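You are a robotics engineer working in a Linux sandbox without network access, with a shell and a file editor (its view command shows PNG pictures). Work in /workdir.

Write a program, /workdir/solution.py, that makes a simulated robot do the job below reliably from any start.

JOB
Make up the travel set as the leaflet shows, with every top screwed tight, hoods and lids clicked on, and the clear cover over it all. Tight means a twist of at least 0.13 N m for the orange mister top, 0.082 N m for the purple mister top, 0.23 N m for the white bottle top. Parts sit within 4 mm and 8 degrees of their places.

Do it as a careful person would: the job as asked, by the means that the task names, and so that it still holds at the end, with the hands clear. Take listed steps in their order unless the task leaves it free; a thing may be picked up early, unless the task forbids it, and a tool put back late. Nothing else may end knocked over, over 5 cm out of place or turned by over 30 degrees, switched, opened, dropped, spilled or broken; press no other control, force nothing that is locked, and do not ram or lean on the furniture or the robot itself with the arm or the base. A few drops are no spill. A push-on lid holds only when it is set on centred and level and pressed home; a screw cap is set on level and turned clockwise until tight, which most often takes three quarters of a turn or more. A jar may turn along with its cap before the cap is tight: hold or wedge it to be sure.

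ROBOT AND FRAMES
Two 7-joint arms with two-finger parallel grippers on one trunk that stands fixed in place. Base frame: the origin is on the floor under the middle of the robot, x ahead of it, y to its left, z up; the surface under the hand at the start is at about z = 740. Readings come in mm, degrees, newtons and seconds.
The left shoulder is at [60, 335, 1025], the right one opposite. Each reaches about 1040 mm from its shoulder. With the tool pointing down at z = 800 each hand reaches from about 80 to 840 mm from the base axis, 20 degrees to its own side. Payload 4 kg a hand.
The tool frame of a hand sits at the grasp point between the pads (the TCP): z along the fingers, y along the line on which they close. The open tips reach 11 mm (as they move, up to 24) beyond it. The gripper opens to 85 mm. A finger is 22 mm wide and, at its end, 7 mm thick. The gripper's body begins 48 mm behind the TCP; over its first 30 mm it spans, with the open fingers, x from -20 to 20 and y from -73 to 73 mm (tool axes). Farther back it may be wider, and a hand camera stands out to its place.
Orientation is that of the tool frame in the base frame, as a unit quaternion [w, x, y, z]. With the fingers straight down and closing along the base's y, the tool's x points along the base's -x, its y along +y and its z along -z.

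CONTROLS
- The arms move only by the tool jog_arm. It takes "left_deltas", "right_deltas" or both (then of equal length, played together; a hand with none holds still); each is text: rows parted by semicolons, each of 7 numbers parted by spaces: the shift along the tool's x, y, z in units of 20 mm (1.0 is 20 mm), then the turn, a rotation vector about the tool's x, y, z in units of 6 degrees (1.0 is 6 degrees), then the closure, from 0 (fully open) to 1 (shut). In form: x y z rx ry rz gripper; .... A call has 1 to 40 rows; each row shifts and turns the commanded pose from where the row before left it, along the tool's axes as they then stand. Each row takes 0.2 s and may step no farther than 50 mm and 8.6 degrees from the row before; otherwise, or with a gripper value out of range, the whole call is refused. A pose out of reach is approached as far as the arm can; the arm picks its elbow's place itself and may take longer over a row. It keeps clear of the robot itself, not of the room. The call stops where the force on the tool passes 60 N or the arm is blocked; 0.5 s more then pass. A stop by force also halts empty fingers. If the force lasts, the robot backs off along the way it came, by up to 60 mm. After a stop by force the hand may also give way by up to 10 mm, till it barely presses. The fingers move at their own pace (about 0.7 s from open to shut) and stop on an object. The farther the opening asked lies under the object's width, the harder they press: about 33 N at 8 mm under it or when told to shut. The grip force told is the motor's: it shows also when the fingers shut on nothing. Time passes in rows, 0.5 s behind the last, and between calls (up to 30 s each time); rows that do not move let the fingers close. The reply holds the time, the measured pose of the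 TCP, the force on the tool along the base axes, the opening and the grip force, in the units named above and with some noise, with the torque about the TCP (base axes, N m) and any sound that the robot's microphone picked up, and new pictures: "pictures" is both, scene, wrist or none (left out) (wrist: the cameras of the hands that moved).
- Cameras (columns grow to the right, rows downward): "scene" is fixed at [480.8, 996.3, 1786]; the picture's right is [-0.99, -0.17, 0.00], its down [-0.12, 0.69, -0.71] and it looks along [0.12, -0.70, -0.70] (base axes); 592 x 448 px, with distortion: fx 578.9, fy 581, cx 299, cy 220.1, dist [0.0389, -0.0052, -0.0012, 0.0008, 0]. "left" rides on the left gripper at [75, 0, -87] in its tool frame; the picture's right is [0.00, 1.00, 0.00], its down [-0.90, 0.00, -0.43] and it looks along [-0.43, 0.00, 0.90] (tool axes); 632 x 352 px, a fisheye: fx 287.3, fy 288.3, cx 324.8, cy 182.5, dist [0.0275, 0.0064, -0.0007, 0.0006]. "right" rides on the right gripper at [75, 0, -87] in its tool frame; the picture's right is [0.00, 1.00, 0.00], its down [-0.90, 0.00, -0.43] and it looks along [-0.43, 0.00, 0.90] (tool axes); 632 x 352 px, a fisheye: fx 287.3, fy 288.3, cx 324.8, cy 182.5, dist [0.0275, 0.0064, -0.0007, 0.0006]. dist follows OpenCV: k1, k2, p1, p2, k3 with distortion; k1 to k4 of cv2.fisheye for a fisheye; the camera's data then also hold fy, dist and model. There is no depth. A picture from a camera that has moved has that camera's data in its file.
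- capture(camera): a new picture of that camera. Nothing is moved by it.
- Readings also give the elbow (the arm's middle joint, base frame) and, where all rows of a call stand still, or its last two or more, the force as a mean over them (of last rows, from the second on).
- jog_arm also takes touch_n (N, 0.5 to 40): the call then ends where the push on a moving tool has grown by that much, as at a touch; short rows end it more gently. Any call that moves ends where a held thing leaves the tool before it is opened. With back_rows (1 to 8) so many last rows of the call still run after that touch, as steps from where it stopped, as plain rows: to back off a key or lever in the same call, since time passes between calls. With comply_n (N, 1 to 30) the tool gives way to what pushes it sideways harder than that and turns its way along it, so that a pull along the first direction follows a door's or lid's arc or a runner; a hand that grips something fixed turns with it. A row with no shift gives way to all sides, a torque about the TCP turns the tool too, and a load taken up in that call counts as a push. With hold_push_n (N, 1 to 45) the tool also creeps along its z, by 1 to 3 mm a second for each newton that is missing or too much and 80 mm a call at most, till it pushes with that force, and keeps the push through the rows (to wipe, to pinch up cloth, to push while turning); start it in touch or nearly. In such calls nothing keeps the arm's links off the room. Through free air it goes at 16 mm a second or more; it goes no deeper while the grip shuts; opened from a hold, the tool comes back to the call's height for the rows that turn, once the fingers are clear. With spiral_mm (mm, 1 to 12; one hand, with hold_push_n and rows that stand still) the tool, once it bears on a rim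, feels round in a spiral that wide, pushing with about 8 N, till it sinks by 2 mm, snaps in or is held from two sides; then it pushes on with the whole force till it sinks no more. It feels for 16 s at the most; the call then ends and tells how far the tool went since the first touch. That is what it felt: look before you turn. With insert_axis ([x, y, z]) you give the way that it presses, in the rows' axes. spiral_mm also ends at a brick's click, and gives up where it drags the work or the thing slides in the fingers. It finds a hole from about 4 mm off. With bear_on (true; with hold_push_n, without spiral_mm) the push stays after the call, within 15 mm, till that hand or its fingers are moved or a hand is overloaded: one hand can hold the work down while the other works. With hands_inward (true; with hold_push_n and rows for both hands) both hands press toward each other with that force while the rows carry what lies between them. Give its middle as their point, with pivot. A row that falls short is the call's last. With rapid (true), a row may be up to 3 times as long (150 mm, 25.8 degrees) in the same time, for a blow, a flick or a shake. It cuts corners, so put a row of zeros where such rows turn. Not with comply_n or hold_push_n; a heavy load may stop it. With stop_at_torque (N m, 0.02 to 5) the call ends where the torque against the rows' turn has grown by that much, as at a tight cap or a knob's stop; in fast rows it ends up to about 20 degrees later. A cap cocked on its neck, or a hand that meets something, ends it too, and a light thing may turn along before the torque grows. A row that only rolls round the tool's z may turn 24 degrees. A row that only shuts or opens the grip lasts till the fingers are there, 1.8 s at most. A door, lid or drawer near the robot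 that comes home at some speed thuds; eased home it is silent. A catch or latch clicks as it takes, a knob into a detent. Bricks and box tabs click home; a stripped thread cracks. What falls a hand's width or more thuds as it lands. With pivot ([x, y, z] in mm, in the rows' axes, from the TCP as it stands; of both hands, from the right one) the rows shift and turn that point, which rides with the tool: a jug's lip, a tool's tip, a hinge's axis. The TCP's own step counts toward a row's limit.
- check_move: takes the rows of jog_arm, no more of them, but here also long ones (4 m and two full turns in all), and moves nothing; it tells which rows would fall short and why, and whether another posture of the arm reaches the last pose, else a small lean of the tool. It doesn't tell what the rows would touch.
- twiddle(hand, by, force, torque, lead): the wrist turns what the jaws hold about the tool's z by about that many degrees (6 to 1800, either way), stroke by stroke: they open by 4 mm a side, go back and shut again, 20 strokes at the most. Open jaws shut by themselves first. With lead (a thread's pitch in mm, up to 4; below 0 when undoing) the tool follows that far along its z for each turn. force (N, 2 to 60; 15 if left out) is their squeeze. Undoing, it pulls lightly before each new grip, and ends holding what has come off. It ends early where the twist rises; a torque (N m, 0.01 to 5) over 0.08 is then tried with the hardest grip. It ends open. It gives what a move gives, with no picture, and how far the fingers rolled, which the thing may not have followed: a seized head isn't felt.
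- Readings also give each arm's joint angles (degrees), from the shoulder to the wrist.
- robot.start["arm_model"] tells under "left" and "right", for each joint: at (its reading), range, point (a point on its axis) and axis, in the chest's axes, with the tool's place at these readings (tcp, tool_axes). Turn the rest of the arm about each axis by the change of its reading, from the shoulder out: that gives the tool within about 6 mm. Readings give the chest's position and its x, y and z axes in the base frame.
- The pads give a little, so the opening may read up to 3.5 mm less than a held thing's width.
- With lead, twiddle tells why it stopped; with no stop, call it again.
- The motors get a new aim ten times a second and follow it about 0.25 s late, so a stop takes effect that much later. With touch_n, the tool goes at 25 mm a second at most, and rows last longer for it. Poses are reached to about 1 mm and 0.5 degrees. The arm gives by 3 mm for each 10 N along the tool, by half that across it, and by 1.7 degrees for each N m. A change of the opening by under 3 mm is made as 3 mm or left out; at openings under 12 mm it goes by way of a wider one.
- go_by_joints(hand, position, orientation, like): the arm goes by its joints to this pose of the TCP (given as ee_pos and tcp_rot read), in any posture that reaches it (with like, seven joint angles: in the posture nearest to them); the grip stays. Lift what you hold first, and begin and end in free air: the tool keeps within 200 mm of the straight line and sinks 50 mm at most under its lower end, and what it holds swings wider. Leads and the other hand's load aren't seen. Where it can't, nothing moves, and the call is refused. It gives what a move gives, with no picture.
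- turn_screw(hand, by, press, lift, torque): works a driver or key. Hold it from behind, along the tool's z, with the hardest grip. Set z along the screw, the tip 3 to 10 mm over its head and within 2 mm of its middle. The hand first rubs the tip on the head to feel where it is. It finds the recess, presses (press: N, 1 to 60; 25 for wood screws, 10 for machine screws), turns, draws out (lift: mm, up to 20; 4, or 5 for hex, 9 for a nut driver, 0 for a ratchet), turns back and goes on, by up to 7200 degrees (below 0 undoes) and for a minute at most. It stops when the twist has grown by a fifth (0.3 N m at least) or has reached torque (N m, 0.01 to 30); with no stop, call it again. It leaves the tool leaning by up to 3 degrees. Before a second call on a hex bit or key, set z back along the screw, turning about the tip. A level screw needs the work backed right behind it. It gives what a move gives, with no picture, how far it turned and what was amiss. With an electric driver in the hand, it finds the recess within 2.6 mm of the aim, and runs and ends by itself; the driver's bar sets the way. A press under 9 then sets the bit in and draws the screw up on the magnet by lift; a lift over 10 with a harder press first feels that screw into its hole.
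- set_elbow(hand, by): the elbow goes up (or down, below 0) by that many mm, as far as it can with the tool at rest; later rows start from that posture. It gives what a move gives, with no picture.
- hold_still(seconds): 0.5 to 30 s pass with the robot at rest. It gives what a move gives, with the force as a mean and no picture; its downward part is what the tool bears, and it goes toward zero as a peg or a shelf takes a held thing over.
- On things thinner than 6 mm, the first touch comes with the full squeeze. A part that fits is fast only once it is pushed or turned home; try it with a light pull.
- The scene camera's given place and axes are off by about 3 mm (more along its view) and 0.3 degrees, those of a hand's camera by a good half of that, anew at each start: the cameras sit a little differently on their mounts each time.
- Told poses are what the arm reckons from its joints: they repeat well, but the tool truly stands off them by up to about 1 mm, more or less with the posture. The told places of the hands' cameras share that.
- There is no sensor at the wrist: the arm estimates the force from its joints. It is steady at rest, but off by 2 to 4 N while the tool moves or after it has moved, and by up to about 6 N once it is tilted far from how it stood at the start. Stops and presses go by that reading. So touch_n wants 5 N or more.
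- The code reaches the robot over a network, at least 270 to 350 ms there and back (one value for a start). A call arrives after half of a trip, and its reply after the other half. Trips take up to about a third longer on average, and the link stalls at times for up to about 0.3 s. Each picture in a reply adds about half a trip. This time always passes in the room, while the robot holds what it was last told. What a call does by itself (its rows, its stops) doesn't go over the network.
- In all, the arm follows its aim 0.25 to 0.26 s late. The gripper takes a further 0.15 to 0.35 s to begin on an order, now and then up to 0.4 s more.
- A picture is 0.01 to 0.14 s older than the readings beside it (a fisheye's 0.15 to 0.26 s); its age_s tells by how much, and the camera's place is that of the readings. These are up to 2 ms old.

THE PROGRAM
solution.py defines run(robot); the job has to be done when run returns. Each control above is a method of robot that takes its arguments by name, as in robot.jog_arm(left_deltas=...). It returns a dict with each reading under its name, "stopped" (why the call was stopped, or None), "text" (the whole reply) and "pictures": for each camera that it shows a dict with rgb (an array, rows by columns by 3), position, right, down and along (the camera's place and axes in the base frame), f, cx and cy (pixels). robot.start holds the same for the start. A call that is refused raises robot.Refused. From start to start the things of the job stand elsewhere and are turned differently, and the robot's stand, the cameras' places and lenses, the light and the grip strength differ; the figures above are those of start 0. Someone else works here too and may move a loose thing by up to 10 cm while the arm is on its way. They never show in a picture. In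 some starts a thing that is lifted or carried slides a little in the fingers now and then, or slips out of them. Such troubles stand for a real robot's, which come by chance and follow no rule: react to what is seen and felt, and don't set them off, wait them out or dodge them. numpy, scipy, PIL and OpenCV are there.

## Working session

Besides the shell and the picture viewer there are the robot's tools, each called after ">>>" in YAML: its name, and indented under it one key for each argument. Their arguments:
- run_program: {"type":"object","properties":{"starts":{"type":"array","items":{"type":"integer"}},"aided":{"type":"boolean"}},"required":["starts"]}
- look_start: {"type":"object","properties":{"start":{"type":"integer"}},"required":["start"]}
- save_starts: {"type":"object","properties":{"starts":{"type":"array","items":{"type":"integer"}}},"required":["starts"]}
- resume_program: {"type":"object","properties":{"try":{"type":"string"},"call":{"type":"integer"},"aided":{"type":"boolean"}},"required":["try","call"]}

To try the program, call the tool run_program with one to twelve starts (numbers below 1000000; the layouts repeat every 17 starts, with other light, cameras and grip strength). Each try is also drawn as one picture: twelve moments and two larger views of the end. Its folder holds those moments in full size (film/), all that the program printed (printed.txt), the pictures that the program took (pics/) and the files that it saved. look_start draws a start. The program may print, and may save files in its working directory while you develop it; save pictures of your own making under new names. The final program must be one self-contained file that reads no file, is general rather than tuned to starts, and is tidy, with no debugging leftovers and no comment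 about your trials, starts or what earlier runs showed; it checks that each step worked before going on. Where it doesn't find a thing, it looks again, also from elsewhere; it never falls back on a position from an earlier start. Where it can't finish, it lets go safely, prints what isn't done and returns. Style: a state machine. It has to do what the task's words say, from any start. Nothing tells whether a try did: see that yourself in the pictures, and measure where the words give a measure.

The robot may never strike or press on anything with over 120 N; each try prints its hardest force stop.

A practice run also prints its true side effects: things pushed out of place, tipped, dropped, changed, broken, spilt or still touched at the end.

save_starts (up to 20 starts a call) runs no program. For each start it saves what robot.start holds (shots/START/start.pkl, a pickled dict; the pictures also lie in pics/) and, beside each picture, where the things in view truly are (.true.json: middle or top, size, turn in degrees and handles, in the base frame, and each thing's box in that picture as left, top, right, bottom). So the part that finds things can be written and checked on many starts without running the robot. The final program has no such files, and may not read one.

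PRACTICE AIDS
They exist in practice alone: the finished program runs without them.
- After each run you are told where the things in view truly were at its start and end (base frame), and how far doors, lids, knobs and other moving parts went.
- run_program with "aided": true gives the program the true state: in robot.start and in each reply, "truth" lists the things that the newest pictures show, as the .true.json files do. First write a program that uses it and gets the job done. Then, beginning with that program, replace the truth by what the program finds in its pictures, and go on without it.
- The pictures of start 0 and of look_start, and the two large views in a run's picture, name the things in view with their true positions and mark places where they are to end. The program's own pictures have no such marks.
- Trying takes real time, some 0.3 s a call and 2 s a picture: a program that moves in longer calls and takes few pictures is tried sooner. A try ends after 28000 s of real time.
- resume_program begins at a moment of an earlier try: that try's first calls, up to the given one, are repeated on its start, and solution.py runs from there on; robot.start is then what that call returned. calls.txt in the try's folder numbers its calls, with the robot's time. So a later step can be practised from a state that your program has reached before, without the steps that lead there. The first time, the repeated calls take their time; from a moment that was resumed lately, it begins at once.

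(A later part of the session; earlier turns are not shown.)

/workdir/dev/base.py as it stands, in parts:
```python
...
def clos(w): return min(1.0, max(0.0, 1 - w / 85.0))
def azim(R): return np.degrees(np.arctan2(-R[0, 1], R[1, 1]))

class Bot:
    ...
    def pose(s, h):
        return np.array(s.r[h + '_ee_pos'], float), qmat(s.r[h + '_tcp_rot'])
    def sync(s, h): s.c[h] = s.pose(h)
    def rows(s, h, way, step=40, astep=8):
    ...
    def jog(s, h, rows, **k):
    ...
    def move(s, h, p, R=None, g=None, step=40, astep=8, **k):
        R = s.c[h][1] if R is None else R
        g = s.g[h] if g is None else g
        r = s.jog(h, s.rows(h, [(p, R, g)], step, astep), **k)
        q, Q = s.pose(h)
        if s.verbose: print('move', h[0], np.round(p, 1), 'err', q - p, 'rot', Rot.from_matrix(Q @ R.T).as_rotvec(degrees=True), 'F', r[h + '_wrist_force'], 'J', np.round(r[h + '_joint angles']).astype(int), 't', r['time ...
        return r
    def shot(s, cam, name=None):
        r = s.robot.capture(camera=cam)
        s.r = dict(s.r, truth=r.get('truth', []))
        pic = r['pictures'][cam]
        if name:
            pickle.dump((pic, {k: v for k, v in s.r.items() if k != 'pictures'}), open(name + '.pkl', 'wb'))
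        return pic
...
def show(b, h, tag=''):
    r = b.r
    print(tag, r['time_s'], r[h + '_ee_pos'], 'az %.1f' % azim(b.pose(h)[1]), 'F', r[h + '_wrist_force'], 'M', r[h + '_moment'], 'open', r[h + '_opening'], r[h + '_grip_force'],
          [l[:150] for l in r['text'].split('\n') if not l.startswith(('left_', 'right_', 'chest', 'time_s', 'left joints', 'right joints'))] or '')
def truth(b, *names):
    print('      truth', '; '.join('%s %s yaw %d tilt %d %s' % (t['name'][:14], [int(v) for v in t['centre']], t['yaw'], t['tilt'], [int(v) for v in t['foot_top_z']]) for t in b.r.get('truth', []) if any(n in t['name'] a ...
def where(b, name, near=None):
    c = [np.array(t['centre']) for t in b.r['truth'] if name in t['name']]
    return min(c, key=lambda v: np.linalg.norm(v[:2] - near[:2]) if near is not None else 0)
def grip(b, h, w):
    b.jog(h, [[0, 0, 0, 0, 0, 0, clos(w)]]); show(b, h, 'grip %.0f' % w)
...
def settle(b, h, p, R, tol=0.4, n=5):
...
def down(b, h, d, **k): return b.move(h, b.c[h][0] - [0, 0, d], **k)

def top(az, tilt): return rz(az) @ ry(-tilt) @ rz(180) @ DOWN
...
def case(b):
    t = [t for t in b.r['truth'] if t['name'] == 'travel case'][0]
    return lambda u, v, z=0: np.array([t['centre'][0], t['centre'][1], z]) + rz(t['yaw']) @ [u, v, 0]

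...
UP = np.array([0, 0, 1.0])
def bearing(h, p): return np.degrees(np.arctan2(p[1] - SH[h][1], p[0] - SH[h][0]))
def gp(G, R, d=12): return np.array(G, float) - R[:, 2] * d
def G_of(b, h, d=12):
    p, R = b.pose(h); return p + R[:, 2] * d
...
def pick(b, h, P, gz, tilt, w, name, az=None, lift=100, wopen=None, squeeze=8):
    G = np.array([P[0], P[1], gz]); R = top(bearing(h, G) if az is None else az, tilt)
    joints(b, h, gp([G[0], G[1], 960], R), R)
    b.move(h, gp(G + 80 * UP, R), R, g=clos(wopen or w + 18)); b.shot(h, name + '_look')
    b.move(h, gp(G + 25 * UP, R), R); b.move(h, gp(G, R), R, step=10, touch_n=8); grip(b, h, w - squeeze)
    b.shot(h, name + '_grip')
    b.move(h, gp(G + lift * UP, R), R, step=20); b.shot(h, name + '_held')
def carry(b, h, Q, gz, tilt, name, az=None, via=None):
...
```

View /workdir/v/a.png

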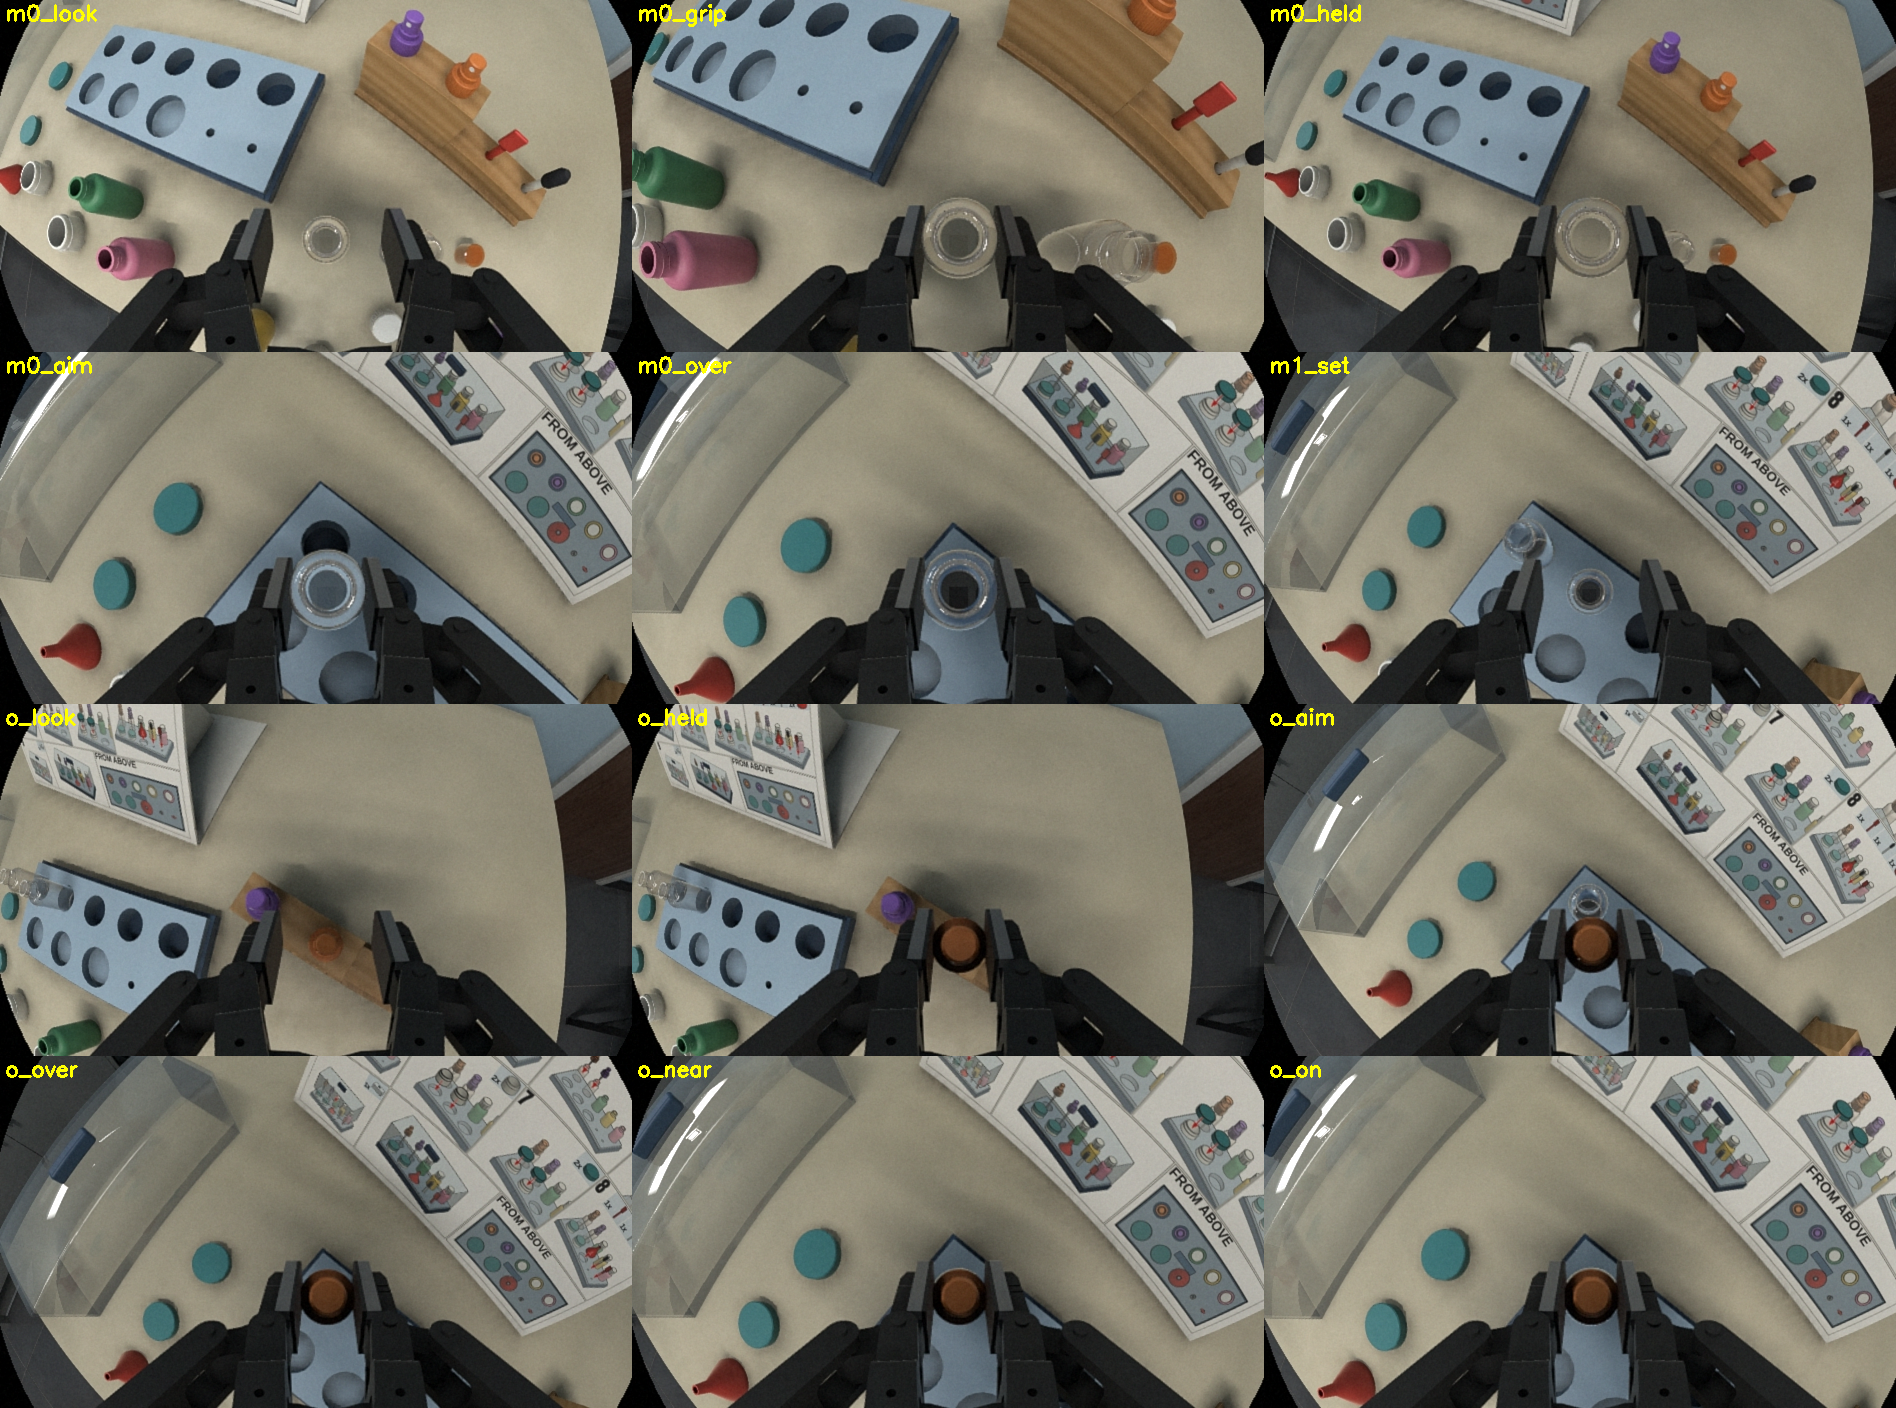

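```bash
cd /workdir; cat >> dev/base.py <<'E'
def arc(G, az0, az1, tilt, g, F=0, d=12, dz=0):
    n = max(1, math.ceil(abs(az1 - az0) / 8)); way = []
    for i in range(n + 1):
        R = top(az0 + (az1 - az0) * i / n, tilt); f = R.T @ (-UP * F)
        way.append((gp(G, R, d) + R @ (f * [.15, .15, .3]) - UP * dz * i / n, R, g))
    return way
E
cat > dev/e13.py <<'E'
def run(robot):
    b = Bot(robot); h = 'right'; b.g[h] = clos(16)
    R = b.c[h][1]; p0 = b.c[h][0].copy()
    for off in ([.7, .7], [1.5, 0], [0, 1.5], [-1, 1], [1, -1]):
        down(b, h, -4); settle(b, h, p0 + [off[0], off[1], 3], R)
        down(b, h, 16, step=2, touch_n=6); truth(b, 'orange mister top', 'mister bottle')
        if b.pose(h)[0][2] < p0[2] - 4: break
    G = G_of(b, h); az = bearing(h, G); print('G', G)
    def yaws():
        T = b.r['truth']; o = [t for t in T if t['name'] == 'orange mister top'][0]
        m = min([t for t in T if t['name'] == 'mister bottle'], key=lambda t: abs(t['centre'][1] - o['centre'][1]))
        return 'rel %d top %s %s tilt %d bottle %s yaw %d tilt %d' % ((m['yaw'] - o['yaw']) % 360, o['centre'][:2], o['foot_top_z'][1], o['tilt'], m['centre'][:2], m['yaw'], m['tilt'])
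    print(yaws())
    for k in range(8):
        F = 10 if k < 5 else 20
        b.jog(h, [[0, 0, 0, 0, 0, 0, clos(36)]])
        b.jog(h, b.rows(h, arc(G, az if k == 0 else az - 35, az + 35, 42, clos(36))))
        b.jog(h, [[0, 0, 0, 0, 0, 0, clos(15)]]); z0 = G_of(b, h)
        b.jog(h, b.rows(h, arc(G, az + 35, az - 35, 42, clos(15), F, dz=.5)) + [[0] * 6 + [clos(15)]] * 2)
        print(k, z0, G_of(b, h), 'F', b.r[h + '_wrist_force'], 'M', b.r[h + '_moment'], b.r[h + '_opening'], yaws(), [l[:150] for l in b.r['text'].split('\n') if not l.startswith(('left_', 'right_', 'chest', 'time_s', 'left joints', 'right joints'))])
        b.jog(h, b.rows(h, arc(G, az - 35, az - 35, 42, clos(15))[:1]))
E
cat dev/base.py dev/e13.py > solution.py
```

```text
(no output)
```

>>> resume_program:
  try: "017_start0"
  call: 74
  aided: true

```text
start 0: the program ran to its end; ended at 269 s after 80 calls; force stops 0; side effects: kit mister0 top is still touched; picture: runs/018_start0/film.png
truly, at the start (base frame, mm): travel case middle [733.0, 34.0, 755.0], turned -96.0 degrees; mister bottle middle [632.0, -172.0, 785.0], turned -102.0 degrees; mister bottle middle [641.0, -237.0, 785.0], turned -86.0 degrees; green squeeze bottle middle [606.0, 38.0, 783.0], turned -95.0 degrees; yellow squeeze bottle middle [536.0, -132.0, 783.0], turned -110.0 degrees; pink squeeze bottle middle [565.0, -18.0, 783.0], turned -95.0 degrees; cream pot middle [584.0, 211.0, 755.0], turned -81.0 degrees; cream pot middle [543.0, 115.0, 755.0], turned -74.0 degrees; travel funnel middle [563.0, 290.0, 767.0], turned -107.0 degrees; dropper middle [725.0, -347.0, 788.0], turned -114.0 degrees; cream spatula middle [746.0, -301.0, 785.0], turned -114.0 degrees; case cover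 middle [734.0, 432.0, 806.0], turned -3.0 degrees; orange mister top middle [773.0, -242.0, 803.0], turned -114.0 degrees; orange mister hood middle [652.0, -306.0, 752.0], turned -89.0 degrees; purple mister top middle [796.0, -192.0, 803.0], turned -114.0 degrees; purple mister hood middle [581.0, -367.0, 752.0], turned -70.0 degrees
truly, at the end (base frame, mm): travel case middle [733.0, 34.0, 755.0], turned -95.0 degrees; mister bottle middle [776.0, 151.0, 794.0], turned 144.0 degrees; mister bottle middle [769.0, 91.0, 793.0], turned -64.0 degrees; green squeeze bottle middle [606.0, 38.0, 783.0], turned -95.0 degrees; yellow squeeze bottle middle [536.0, -132.0, 783.0], turned -110.0 degrees; pink squeeze bottle middle [565.0, -18.0, 783.0], turned -95.0 degrees; cream pot middle [584.0, 211.0, 755.0], turned -81.0 degrees; cream pot middle [543.0, 115.0, 755.0], turned -74.0 degrees; travel funnel middle [563.0, 290.0, 767.0], turned -107.0 degrees; dropper middle [725.0, -347.0, 788.0], turned -114.0 degrees; cream spatula middle [746.0, -302.0, 785.0], turned -114.0 degrees; case cover middle [734.0, 432.0, 806.0], turned -3.0 degrees; orange mister top middle [777.0, 151.0, 809.0], turned 74.0 degrees; orange mister hood middle [652.0, -306.0, 752.0], turned -89.0 degrees; purple mister top middle [796.0, -192.0, 803.0], turned -114.0 degrees; purple mister hood middle [581.0, -367.0, 752.0], turned -70.0 degrees
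] t 159.9 
settle 4 [-0.7  0.  -0.9]
move r [769.9 148.4 850.7] err [-0.07 -0.64 12.86] rot [-0.05 -0.07 -0.28] F [2.1, 0.2, -0.4] J [ 19  69 -47  50  65  40 -31] t 169.3 stopped in row 6 (right hand): the force on the tool changed by as muc
      truth mister bottle [777, 151, 793] yaw -84 tilt 0 [748, 839]; mister bottle [769, 91, 793] yaw -65 tilt 0 [748, 838]; orange mister  [775, 151, 821] yaw -88 tilt 1 [768, 875]
move r [769.8 147.8 867.6] err [-0.6  0.7 -0.5] rot [-0.15  0.49 -0.02] F [1.4, 0.3, 0.1] J [ 19  69 -47  49  64  41 -30] t 170.3 
settle 4 [0.1 0.1 0.3]
move r [772.4 145.9 851.4] err [-1.03  0.42 12.23] rot [0.13 0.52 0.04] F [2.6, -0.5, 0.4] J [ 19  69 -47  48  63  41 -29] t 178.9 stopped in row 6 (right hand): the force on the tool changed by as muc
      truth mister bottle [777, 151, 793] yaw -84 tilt 0 [748, 839]; mister bottle [769, 91, 793] yaw -65 tilt 0 [748, 838]; orange mister  [776, 150, 821] yaw -88 tilt 0 [768, 875]
G [777.57 150.47 854.19]
rel 4 top [776.0, 150.0] 875.0 tilt 0 bottle [777.0, 151.0] yaw -84 tilt 0
0 [777.27 150.07 854.05] [778.42 149.79 853.17] F [-1.2, 2.2, 0.2] M [-0.16, -0.16, -0.12] 24.1 rel 67 top [778.0, 150.0] 866.0 tilt 2 bottle [778.0, 150.0] yaw -91 tilt 2 []
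1 [777.37 149.48 854.67] [778.04 148.69 853.59] F [0.5, -0.8, 1.2] M [0.02, 0.08, 0.13] 24.1 rel 118 top [778.0, 150.0] 865.0 tilt 2 bottle [778.0, 150.0] yaw -109 tilt 2 []
2 [777.71 149.58 855.58] [778.4  149.61 854.36] F [-0.7, 0.3, 2.2] M [-0.27, 0.31, 0.03] 24.1 rel 182 top [778.0, 150.0] 865.0 tilt 2 bottle [778.0, 150.0] yaw -116 tilt 2 []
3 [777.7  150.17 855.96] [778.36 149.59 854.61] F [-0.3, -1.0, 0.4] M [-0.03, -0.23, 0.13] 24.1 rel 239 top [777.0, 150.0] 864.0 tilt 1 bottle [777.0, 150.0] yaw -129 tilt 1 []
   !! short by [-0.08 -0.99  4.22] []
4 [777.53 149.98 856.79] [778.24 149.4  855.6 ] F [-0.6, -0.8, 2.3] M [-0.09, -0.1, 0.12] 24.1 rel 301 top [778.0, 150.0] 864.0 tilt 2 bottle [778.0, 150.0] yaw -137 tilt 2 []
5 [777.42 151.23 852.49] [780.12 150.03 851.57] F [-1.5, 0.1, 4.4] M [-0.4, -0.15, -0.08] 24.4 rel 1 top [779.0, 151.0] 864.0 tilt 3 bottle [778.0, 151.0] yaw -147 tilt 2 []
6 [777.38 151.17 852.55] [779.66 150.2  851.31] F [0.4, -0.5, 2.3] M [-0.35, -0.15, 0.1] 24.4 rel 64 top [778.0, 151.0] 863.0 tilt 2 bottle [777.0, 151.0] yaw -153 tilt 2 []
7 [777.47 150.95 852.93] [780.14 149.88 852.2 ] F [-1.4, -1.5, 4.7] M [-0.49, -0.09, 0.01] 24.4 rel 70 top [778.0, 151.0] 863.0 tilt 3 bottle [777.0, 151.0] yaw 144 tilt 3 []
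```

```bash
cd /workdir; cat $(ls -d runs/* | tail -1)/printed.txt | cut -c1-290 | head -12 ; tail -1 $(ls -d runs/* | tail -1)/calls.txt
```

```text
move r [770.8 147.3 867.6] err [-1.   0.  -1.3] rot [-0.14  0.45  0.01] F [-0.6, 1.7, 0.3] J [ 19  70 -50  48  66  43 -30] t 129.8 
settle 4 [0.  0.8 0.1]
move r [772.  148.6 851.9] err [-0.59 -0.43 12.14] rot [-0.21  0.42 -0.04] F [0.4, 0.8, 1.1] J [ 19  70 -50  47  65  42 -29] t 138.4 stopped in row 6 (right hand): the force on the tool changed by as muc
      truth mister bottle [776, 151, 793] yaw -84 tilt 1 [748, 839]; mister bottle [769, 91, 793] yaw -65 tilt 0 [748, 838]; orange mister  [776, 151, 822] yaw -88 tilt 0 [769, 875]
move r [771.4 148.2 868. ] err [-0.1  0.1 -0.8] rot [0.07 0.14 0.05] F [0.8, -0.1, -0.1] J [ 19  70 -50  47  65  43 -29] t 139.6 
settle 4 [-0.2  0.1 -0.2]
move r [772.1 147.  851.1] err [ 0.11  0.88 12.71] rot [ 0.2  -0.18 -0.08] F [2.6, -0.2, -0.9] J [ 19  70 -49  48  65  41 -30] t 148.3 stopped in row 6 (right hand): the force on the tool changed by as muc
      truth mister bottle [776, 151, 793] yaw -84 tilt 0 [748, 839]; mister bottle [769, 91, 793] yaw -65 tilt 0 [748, 838]; orange mister  [777, 151, 822] yaw -88 tilt 1 [768, 875]
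move r [772.2 147.9 867.8] err [-0.3 -0.8  0.2] rot [ 0.    0.11 -0.09] F [0.5, -0.2, -1.1] J [ 19  70 -49  48  65  42 -30] t 149.4 
settle 4 [-0.4  0.  -0.6]
move r [770.2 148.9 849.3] err [ 0.96 -0.44 14.53] rot [-0.04 -0.29  0.33] F [0.0, -0.2, 0.2] J [ 19  70 -48  48  65  41 -30] t 158.9 stopped in row 6 (right hand): the force on the tool changed by as muc
      truth mister bottle [777, 151, 793] yaw -84 tilt 0 [748, 839]; mister bottle [769, 91, 793] yaw -65 tilt 0 [748, 838]; orange mister  [777, 152, 821] yaw -88 tilt 1 [768, 875]
154 268.8 s jog_arm
```

```bash
cd /workdir; cat > dev/e13.py <<'E'
def run(robot):
    b = Bot(robot); h = 'right'; b.verbose = False
    b.jog(h, [[0, 0, 0, 0, 0, 0, clos(40)]]); b.sync(h)
    down(b, h, -20); b.sync(h); down(b, h, -5); b.sync(h)
    G = np.array([777, 150.7, 843.]); az = bearing(h, G); R = top(az, 42)
    b.move(h, gp(G + 25 * UP, R), R); settle(b, h, gp(G, R), R); grip(b, h, 15)
    def rep(tag):
        T = b.r['truth']; o = [t for t in T if t['name'] == 'orange mister top'][0]
        print(tag, 'cmd', b.c[h][0] - gp(G, R), 'meas', G_of(b, h) - G, 'F', b.r[h + '_wrist_force'], 'M', b.r[h + '_moment'], o['centre'], o['tilt'], b.r['time_s'], (b.r['stopped'] or '')[:40])
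    def raw(v, n=2, **k):
        rows = [list(R.T @ np.array(v) / 20) + [0, 0, 0, b.g[h]]] + [[0] * 6 + [b.g[h]]] * n
        b.r = robot.jog_arm(right_deltas='; '.join(' '.join('%.5f' % x for x in r) for r in rows), **k)
        b.c[h] = b.c[h][0] + v, b.c[h][1]
    rep('start')
    for i in range(6): raw([0, 0, -3]); rep('down')
    b.r = robot.hold_still(seconds=3); rep('hold')
    for i in range(6): raw([0, 0, 3]); rep('up')
    raw([0, 0, -15]); rep('down15')
    raw([0, 0, 15]); rep('up15')
    ax = [float(x) for x in R.T @ -UP]
    raw([0, 0, 0], 10, hold_push_n=20, insert_axis=ax); rep('push20'); print(b.r['text'][-400:])
    raw([0, 0, 0]); rep('after')
    raw([0, 0, 2]); rep('after up 2')
    for i in range(4): raw([0, 0, 4]); rep('up')
E
cat dev/base.py dev/e13.py > solution.py
```

```text
(no output)
```

>>> resume_program:
  try: "018_start0"
  call: 154
  aided: true

```text
start 0: the program ran to its end; ended at 320 s after 33 calls; force stops 0; side effects: kit mister0 top is still touched; picture: runs/019_start0/film.png
truly, at the start (base frame, mm): travel case middle [733.0, 34.0, 755.0], turned -96.0 degrees; mister bottle middle [632.0, -172.0, 785.0], turned -102.0 degrees; mister bottle middle [641.0, -237.0, 785.0], turned -86.0 degrees; green squeeze bottle middle [606.0, 38.0, 783.0], turned -95.0 degrees; yellow squeeze bottle middle [536.0, -132.0, 783.0], turned -110.0 degrees; pink squeeze bottle middle [565.0, -18.0, 783.0], turned -95.0 degrees; cream pot middle [584.0, 211.0, 755.0], turned -81.0 degrees; cream pot middle [543.0, 115.0, 755.0], turned -74.0 degrees; travel funnel middle [563.0, 290.0, 767.0], turned -107.0 degrees; dropper middle [725.0, -347.0, 788.0], turned -114.0 degrees; cream spatula middle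 [746.0, -301.0, 785.0], turned -114.0 degrees; case cover middle [734.0, 432.0, 806.0], turned -3.0 degrees; orange mister top middle [773.0, -242.0, 803.0], turned -114.0 degrees; orange mister hood middle [652.0, -306.0, 752.0], turned -89.0 degrees; purple mister top middle [796.0, -192.0, 803.0], turned -114.0 degrees; purple mister hood middle [581.0, -367.0, 752.0], turned -70.0 degrees
truly, at the end (base frame, mm): travel case middle [733.0, 34.0, 755.0], turned -95.0 degrees; mister bottle middle [776.0, 151.0, 793.0], turned 144.0 degrees; mister bottle middle [769.0, 92.0, 793.0], turned -64.0 degrees; green squeeze bottle middle [606.0, 38.0, 783.0], turned -95.0 degrees; yellow squeeze bottle middle [536.0, -132.0, 783.0], turned -110.0 degrees; pink squeeze bottle middle [565.0, -18.0, 783.0], turned -95.0 degrees; cream pot middle [584.0, 211.0, 755.0], turned -81.0 degrees; cream pot middle [543.0, 115.0, 755.0], turned -74.0 degrees; travel funnel middle [563.0, 290.0, 767.0], turned -107.0 degrees; dropper middle [725.0, -347.0, 788.0], turned -114.0 degrees; cream spatula middle [746.0, -302.0, 785.0], turned -114.0 degrees; case cover middle [734.0, 432.0, 806.0], turned -3.0 degrees; orange mister top middle [777.0, 152.0, 809.0], turned 74.0 degrees; orange mister hood middle [652.0, -306.0, 752.0], turned -89.0 degrees; purple mister top middle [796.0, -192.0, 803.0], turned -114.0 degrees; purple mister hood middle [581.0, -367.0, 752.0], turned -70.0 degrees
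0.32  -0.36 -17.45] meas [ 1.58  1.56 -0.02] F [-1.5, -2.5, 13.3] M [-0.04, 0.27, 0.2] [777.0, 152.0, 809.0] 1 292.1 
hold cmd [  0.32  -0.36 -17.45] meas [1.7  1.66 0.1 ] F [-1.4, -2.3, 13.2] M [0.0, 0.24, 0.19] [777.0, 152.0, 809.0] 1 296.0 
up cmd [  0.32  -0.36 -14.45] meas [1.78 1.76 0.08] F [-0.9, -2.2, 11.7] M [0.0, 0.23, 0.2] [777.0, 152.0, 809.0] 1 297.4 
up cmd [  0.32  -0.36 -11.45] meas [1.78 1.56 0.18] F [0.3, -0.7, 8.8] M [0.1, 0.16, 0.2] [777.0, 152.0, 809.0] 1 298.9 
up cmd [ 0.32 -0.36 -8.45] meas [1.67 1.63 0.27] F [1.5, -0.5, 6.4] M [0.12, 0.12, 0.2] [777.0, 152.0, 809.0] 1 300.4 
up cmd [ 0.32 -0.36 -5.45] meas [1.45 1.42 0.35] F [2.6, 0.1, 3.8] M [0.15, 0.04, 0.19] [777.0, 151.0, 809.0] 1 301.9 
up cmd [ 0.32 -0.36 -2.45] meas [0.81 0.61 0.41] F [2.5, -0.3, 2.8] M [0.15, 0.06, 0.25] [776.0, 151.0, 809.0] 2 303.3 
up cmd [ 0.32 -0.36  0.55] meas [0.52 0.6  0.61] F [3.9, 0.0, 0.3] M [0.18, -0.05, 0.24] [776.0, 151.0, 809.0] 2 304.9 
down15 cmd [  0.32  -0.36 -14.45] meas [ 1.47  1.64 -0.03] F [-1.4, -1.5, 12.2] M [-0.12, 0.07, 0.13] [777.0, 151.0, 809.0] 1 306.3 
up15 cmd [ 0.32 -0.36  0.55] meas [0.12 0.5  0.71] F [3.4, 0.5, 0.0] M [0.28, -0.11, 0.1] [776.0, 150.0, 809.0] 1 307.8 
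push20 cmd [ 0.32 -0.36  0.55] meas [ 2.34  2.59 -0.05] F [-2.4, -1.5, 19.4] M [-0.13, 0.18, 0.02] [778.0, 152.0, 809.0] 2 310.8 
9.4]
right_mean force: [-1.51, -1.28, 15.31]
right_moment: [-0.13, 0.18, 0.02]
right_opening: 24.4
right_grip_force: 26.7
right_joint angles: [33.4, 61.5, -0.1, 56.7, -2.9, 18.7, 3.2]
right_elbow: [372.1, -131.1, 1225.0]
right joints allow a turn about the tool's z of: [220.0, -210.0]
chest position: [-0.4, -0.2, 1024.8]
chest axes: [[1.0, 0.0, 0.0006], [0.0, 1.0, 0.0002], [-0.0006, -0.0002, 1.0]]
after cmd [ 0.32 -0.36  0.55] meas [ 2.34  2.59 -0.05] F [-2.3, -1.4, 19.3] M [-0.11, 0.18, 0.02] [778.0, 152.0, 809.0] 2 312.3 
after up 2 cmd [ 0.32 -0.36  2.55] meas [ 2.3   2.71 -0.09] F [-2.6, -2.8, 17.5] M [-0.06, 0.1, 0.21] [778.0, 152.0, 809.0] 2 313.8 
up cmd [ 0.32 -0.36  6.55] meas [ 2.2   2.71 -0.09] F [-1.2, -1.8, 14.1] M [0.02, 0.01, 0.21] [778.0, 152.0, 809.0] 2 315.2 
up cmd [ 0.32 -0.36 10.55] meas [2.08 2.51 0.09] F [0.5, -0.6, 10.5] M [0.07, -0.08, 0.21] [777.0, 152.0, 809.0] 2 316.7 
up cmd [ 0.32 -0.36 14.55] meas [2.14 2.5  0.16] F [0.7, 0.5, 7.8] M [0.07, -0.21, 0.15] [777.0, 152.0, 809.0] 2 318.2 
up cmd [ 0.32 -0.36 18.55] meas [1.2  1.87 0.1 ] F [1.3, 0.2, 4.3] M [0.13, -0.15, 0.24] [777.0, 152.0, 809.0] 2 319.7
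```

```bash
cd /workdir; cat $(ls -d runs/* | tail -1)/printed.txt | cut -c1-290 | head -14
```

```text
settle 4 [0.25 0.3  0.98]
grip 15 283.2 [770.5, 146.4, 852.5] az -145.6 F [2.0, -0.8, -1.1] M [0.21, 0.05, 0.23] open 24.4 27.1 
start cmd [ 0.32 -0.36  0.55] meas [0.06 0.28 0.56] F [2.0, -0.8, -1.1] M [0.21, 0.05, 0.23] [776.0, 151.0, 809.0] 1 283.2 
down cmd [ 0.32 -0.36 -2.45] meas [0.4  0.45 0.27] F [1.6, -1.0, 1.7] M [0.12, 0.13, 0.23] [776.0, 151.0, 809.0] 1 284.7 
down cmd [ 0.32 -0.36 -5.45] meas [0.51 0.47 0.19] F [1.2, -1.2, 4.0] M [0.03, 0.16, 0.23] [776.0, 151.0, 809.0] 1 286.2 
down cmd [ 0.32 -0.36 -8.45] meas [0.62 0.69 0.01] F [0.5, -1.8, 6.3] M [-0.01, 0.22, 0.25] [776.0, 151.0, 809.0] 1 287.6 
down cmd [  0.32  -0.36 -11.45] meas [0.83 0.92 0.13] F [-0.6, -1.6, 8.8] M [-0.02, 0.25, 0.23] [777.0, 151.0, 809.0] 1 289.1 
down cmd [  0.32  -0.36 -14.45] meas [1.25 1.33 0.05] F [-1.5, -2.3, 10.5] M [0.0, 0.23, 0.25] [777.0, 151.0, 809.0] 1 290.6 
down cmd [  0.32  -0.36 -17.45] meas [ 1.58  1.56 -0.02] F [-1.5, -2.5, 13.3] M [-0.04, 0.27, 0.2] [777.0, 152.0, 809.0] 1 292.1 
hold cmd [  0.32  -0.36 -17.45] meas [1.7  1.66 0.1 ] F [-1.4, -2.3, 13.2] M [0.0, 0.24, 0.19] [777.0, 152.0, 809.0] 1 296.0 
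up cmd [  0.32  -0.36 -14.45] meas [1.78 1.76 0.08] F [-0.9, -2.2, 11.7] M [0.0, 0.23, 0.2] [777.0, 152.0, 809.0] 1 297.4 
up cmd [  0.32  -0.36 -11.45] meas [1.78 1.56 0.18] F [0.3, -0.7, 8.8] M [0.1, 0.16, 0.2] [777.0, 152.0, 809.0] 1 298.9 
up cmd [ 0.32 -0.36 -8.45] meas [1.67 1.63 0.27] F [1.5, -0.5, 6.4] M [0.12, 0.12, 0.2] [777.0, 152.0, 809.0] 1 300.4 
up cmd [ 0.32 -0.36 -5.45] meas [1.45 1.42 0.35] F [2.6, 0.1, 3.8] M [0.15, 0.04, 0.19] [777.0, 151.0, 809.0] 1 301.9 
```

```bash
cd /workdir; cat >> dev/base.py <<'E'
def notes(b): return [l[:150] for l in b.r['text'].split('\n') if not l.startswith(('left_', 'right_', 'chest', 'time_s', 'left joints', 'right joints'))] or ''
def stroke(b, h, G, az, span, tilt, w, depth, rep):
    R = top(az + span, tilt); v, b.verbose = b.verbose, False
    b.jog(h, b.rows(h, [(gp(G, top(a, tilt)), top(a, tilt), clos(w + 12)) for a in np.linspace(azim(b.c[h][1]) % 360 - 180, az + span, 10)]))
    e = G_of(b, h) - G
    way = [(gp(G - UP * depth, top(a, tilt)), top(a, tilt), clos(w - 10)) for a in np.linspace(az + span, az - span, 11)]
    b.jog(h, [[0, 0, 0, 0, 0, 0, clos(w - 10)]])
    b.jog(h, b.rows(h, way, step=12) + [[0] * 6 + [clos(w - 10)]] * 2, pictures='none')
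    r = b.r; print('stroke e', e, G_of(b, h) - G, 'F', r[h + '_wrist_force'], 'M', r[h + '_moment'][2], r[h + '_opening'], np.round(r[h + '_joint angles']).astype(int), rep(), notes(b))
    R = top(az - span, tilt)
    b.jog(h, b.rows(h, [(gp(G, R), R, clos(w - 10))], step=12) + [[0] * 6 + [clos(w + 12)]], pictures='none')
    b.verbose = v
E
cat > dev/e13.py <<'E'
def run(robot):
    b = Bot(robot); h = 'right'
    b.g[h] = clos(15); b.c[h] = b.c[h][0] - [0, 0, 4], b.c[h][1]
    down(b, h, -4); grip(b, h, 40); down(b, h, -70); b.sync(h); b.shot(h, 'o_done')
    C = case(b)
    P = where(b, 'purple mister top')
    pick(b, h, P, 835, 36, 24, 'p', lift=90); truth(b, 'purple mister top')
    off = where(b, 'purple mister top') - G_of(b, h)
    Q = where(b, 'mister bottle', C(-60, 31))
    R = carry(b, h, Q - off, 928, 36, 'p'); truth(b, 'purple mister top', 'mister bottle')
    down(b, h, 64, step=8, touch_n=6)
    settle(b, h, gp([Q[0] - off[0], Q[1] - off[1], 859], R), R); b.shot(h, 'p_near'); truth(b, 'purple mister top', 'mister bottle')
    down(b, h, 24, step=2, touch_n=12); truth(b, 'purple mister top', 'mister bottle'); b.shot(h, 'p_on')
    grip(b, h, 36); truth(b, 'purple mister top', 'mister bottle'); b.shot(h, 'p_free')
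    def yaws():
        T = b.r['truth']; o = [t for t in T if t['name'] == 'purple mister top'][0]
        m = min([t for t in T if t['name'] == 'mister bottle'], key=lambda t: abs(t['centre'][1] - o['centre'][1]))
        return 'rel %d top %s %s tilt %d bottle %s yaw %d' % ((m['yaw'] - o['yaw']) % 360, o['centre'][:2], o['foot_top_z'][1], o['tilt'], m['centre'][:2], m['yaw'])
    G = where(b, 'purple mister top'); G[2] = 843; az = bearing(h, G); print(yaws())
    for k in range(9):
        stroke(b, h, G, az, 38, 40, 24, 10 if k < 7 else 20 if k < 8 else 32, yaws)
    down(b, h, -70); b.shot(h, 'p_done')
    for name, tname, u in (('orange mister hood', 'orange mister top', -120), ('purple mister hood', 'purple mister top', -60)):
        P = where(b, name); n = name[0] + 'h'
        pick(b, h, P, 759, 38, 22, n, lift=150, squeeze=5); truth(b, name)
        off = where(b, name) - G_of(b, h); Q = where(b, tname)
        R = carry(b, h, Q - off, 888, 38, n); truth(b, name, tname)
        down(b, h, 30, step=3, touch_n=6); truth(b, name, tname); b.shot(h, n + '_on')
        b.verbose = False
        for i in range(8):
            b.move(h, b.c[h][0] - [0, 0, 4], pictures='none'); show(b, h); truth(b, name, tname)
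        b.move(h, b.c[h][0] + [0, 0, 32]); b.verbose = True
        grip(b, h, 40); down(b, h, -60); b.sync(h); b.shot(h, n + '_done'); truth(b, name, tname)
E
cat dev/base.py dev/e13.py > solution.py; tail -1 runs/019*/calls.txt
```

```text
187 319.7 s jog_arm
```

>>> resume_program:
  try: "019_start0"
  call: 187
  aided: true

```text
start 0: the program ran to its end; ended at 566 s after 140 calls; force stops 0; side effects: none; picture: runs/020_start0/film.png
truly, at the start (base frame, mm): travel case middle [733.0, 34.0, 755.0], turned -96.0 degrees; mister bottle middle [632.0, -172.0, 785.0], turned -102.0 degrees; mister bottle middle [641.0, -237.0, 785.0], turned -86.0 degrees; green squeeze bottle middle [606.0, 38.0, 783.0], turned -95.0 degrees; yellow squeeze bottle middle [536.0, -132.0, 783.0], turned -110.0 degrees; pink squeeze bottle middle [565.0, -18.0, 783.0], turned -95.0 degrees; cream pot middle [584.0, 211.0, 755.0], turned -81.0 degrees; cream pot middle [543.0, 115.0, 755.0], turned -74.0 degrees; travel funnel middle [563.0, 290.0, 767.0], turned -107.0 degrees; dropper middle [725.0, -347.0, 788.0], turned -114.0 degrees; cream spatula middle [746.0, -301.0, 785.0], turned -114.0 degrees; case cover middle [734.0, 432.0, 806.0], turned -3.0 degrees; orange mister top middle [773.0, -242.0, 803.0], turned -114.0 degrees; orange mister hood middle [652.0, -306.0, 752.0], turned -89.0 degrees; purple mister top middle [796.0, -192.0, 803.0], turned -114.0 degrees; purple mister hood middle [581.0, -367.0, 752.0], turned -70.0 degrees
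truly, at the end (base frame, mm): travel case middle [727.0, 31.0, 755.0], turned -94.0 degrees; mister bottle middle [766.0, 149.0, 793.0], turned 142.0 degrees; mister bottle middle [761.0, 88.0, 793.0], turned 78.0 degrees; green squeeze bottle middle [606.0, 38.0, 783.0], turned -95.0 degrees; yellow squeeze bottle middle [536.0, -132.0, 783.0], turned -110.0 degrees; pink squeeze bottle middle [565.0, -18.0, 783.0], turned -95.0 degrees; cream pot middle [584.0, 211.0, 755.0], turned -81.0 degrees; cream pot middle [543.0, 115.0, 755.0], turned -74.0 degrees; travel funnel middle [563.0, 290.0, 767.0], turned -107.0 degrees; dropper middle [725.0, -347.0, 788.0], turned -114.0 degrees; cream spatula middle [746.0, -301.0, 785.0], turned -114.0 degrees; case cover middle [734.0, 432.0, 806.0], turned -3.0 degrees; orange mister top middle [766.0, 149.0, 809.0], turned 72.0 degrees; orange mister hood middle [766.0, 149.0, 854.0], turned -62.0 degrees; purple mister top middle [761.0, 88.0, 809.0], turned -60.0 degrees; purple mister hood middle [761.0, 88.0, 854.0], turned -42.0 degrees
, 881] yaw -36 tilt 0 [869, 893]
move r [757.8  84.5 867.7] err [-1.22  1.99  3.68] rot [ 0.06 -0.08  0.07] F [1.3, -0.2, 0.9] J [  9  67 -57  62  79  43 -42] t 551.4 stopped in row 10 (right hand): the force on the tool changed by as mu
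      truth purple mister  [762, 89, 809] yaw -56 tilt 1 [756, 862]; purple mister  [763, 90, 855] yaw -36 tilt 0 [843, 867]
 553.0 [757.1, 85.7, 871.0] az -149.2 F [0.6, 0.8, 4.0] M [-0.06, 0.12, 0.27] open 21.1 19.0 
      truth purple mister  [763, 89, 808] yaw -56 tilt 0 [755, 862]; purple mister  [763, 89, 855] yaw -36 tilt 0 [843, 867]
 554.0 [756.6, 85.6, 870.0] az -149.3 F [0.7, 0.9, 6.4] M [-0.07, 0.1, 0.2] open 21.1 19.2 ['heard: snap']
      truth purple mister  [763, 89, 808] yaw -56 tilt 0 [755, 861]; purple mister  [763, 89, 854] yaw -36 tilt 1 [842, 866]
 555.1 [757.1, 86.0, 869.9] az -149.3 F [0.0, -0.5, 11.2] M [-0.1, 0.22, 0.21] open 21.1 18.8 
      truth purple mister  [763, 89, 808] yaw -56 tilt 0 [755, 861]; purple mister  [763, 90, 854] yaw -36 tilt 1 [841, 866]
 556.2 [757.6, 86.4, 869.8] az -149.2 F [-0.7, -0.6, 14.9] M [-0.09, 0.24, 0.21] open 21.1 19.2 
      truth purple mister  [764, 90, 808] yaw -57 tilt 1 [755, 861]; purple mister  [764, 90, 854] yaw -36 tilt 0 [841, 866]
 557.2 [757.7, 87.0, 869.4] az -149.2 F [-0.8, -0.7, 18.3] M [-0.07, 0.21, 0.22] open 21.1 19.2 
      truth purple mister  [764, 90, 808] yaw -57 tilt 1 [755, 861]; purple mister  [764, 91, 853] yaw -36 tilt 0 [841, 865]
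 558.3 [758.1, 87.3, 869.1] az -149.1 F [-0.6, 0.3, 21.7] M [-0.17, 0.17, 0.12] open 21.1 19.6 
      truth purple mister  [764, 90, 808] yaw -57 tilt 1 [755, 861]; purple mister  [765, 91, 853] yaw -37 tilt 0 [841, 866]
 559.4 [758.7, 87.7, 868.2] az -149.1 F [-1.6, 0.2, 24.5] M [-0.11, -0.03, 0.14] open 21.1 19.5 
      truth purple mister  [764, 91, 808] yaw -57 tilt 1 [755, 862]; purple mister  [765, 91, 853] yaw -38 tilt 2 [841, 866]
 560.5 [759.0, 88.3, 866.1] az -149.1 F [-1.9, -1.0, 26.4] M [0.05, -0.07, 0.17] open 21.1 19.7 
      truth purple mister  [764, 91, 808] yaw -58 tilt 2 [755, 862]; purple mister  [765, 92, 853] yaw -40 tilt 2 [841, 866]
grip 40 563.7 [756.5, 86.0, 871.8] az -149.3 F [1.9, 1.1, -2.3] M [0.07, 0.1, -0.04] open 40.3 0.1 
move r [756.6  86.5 931.4] err [-1.1 -0.7  0.4] rot [ 0.04  0.01 -0.1 ] F [1.4, 1.5, -1.4] J [  9  63 -60  59  73  48 -37] t 565.0 
      truth purple mister  [761, 88, 809] yaw -60 tilt 0 [756, 862]; purple mister  [761, 88, 854] yaw -42 tilt 0 [842, 866]
```

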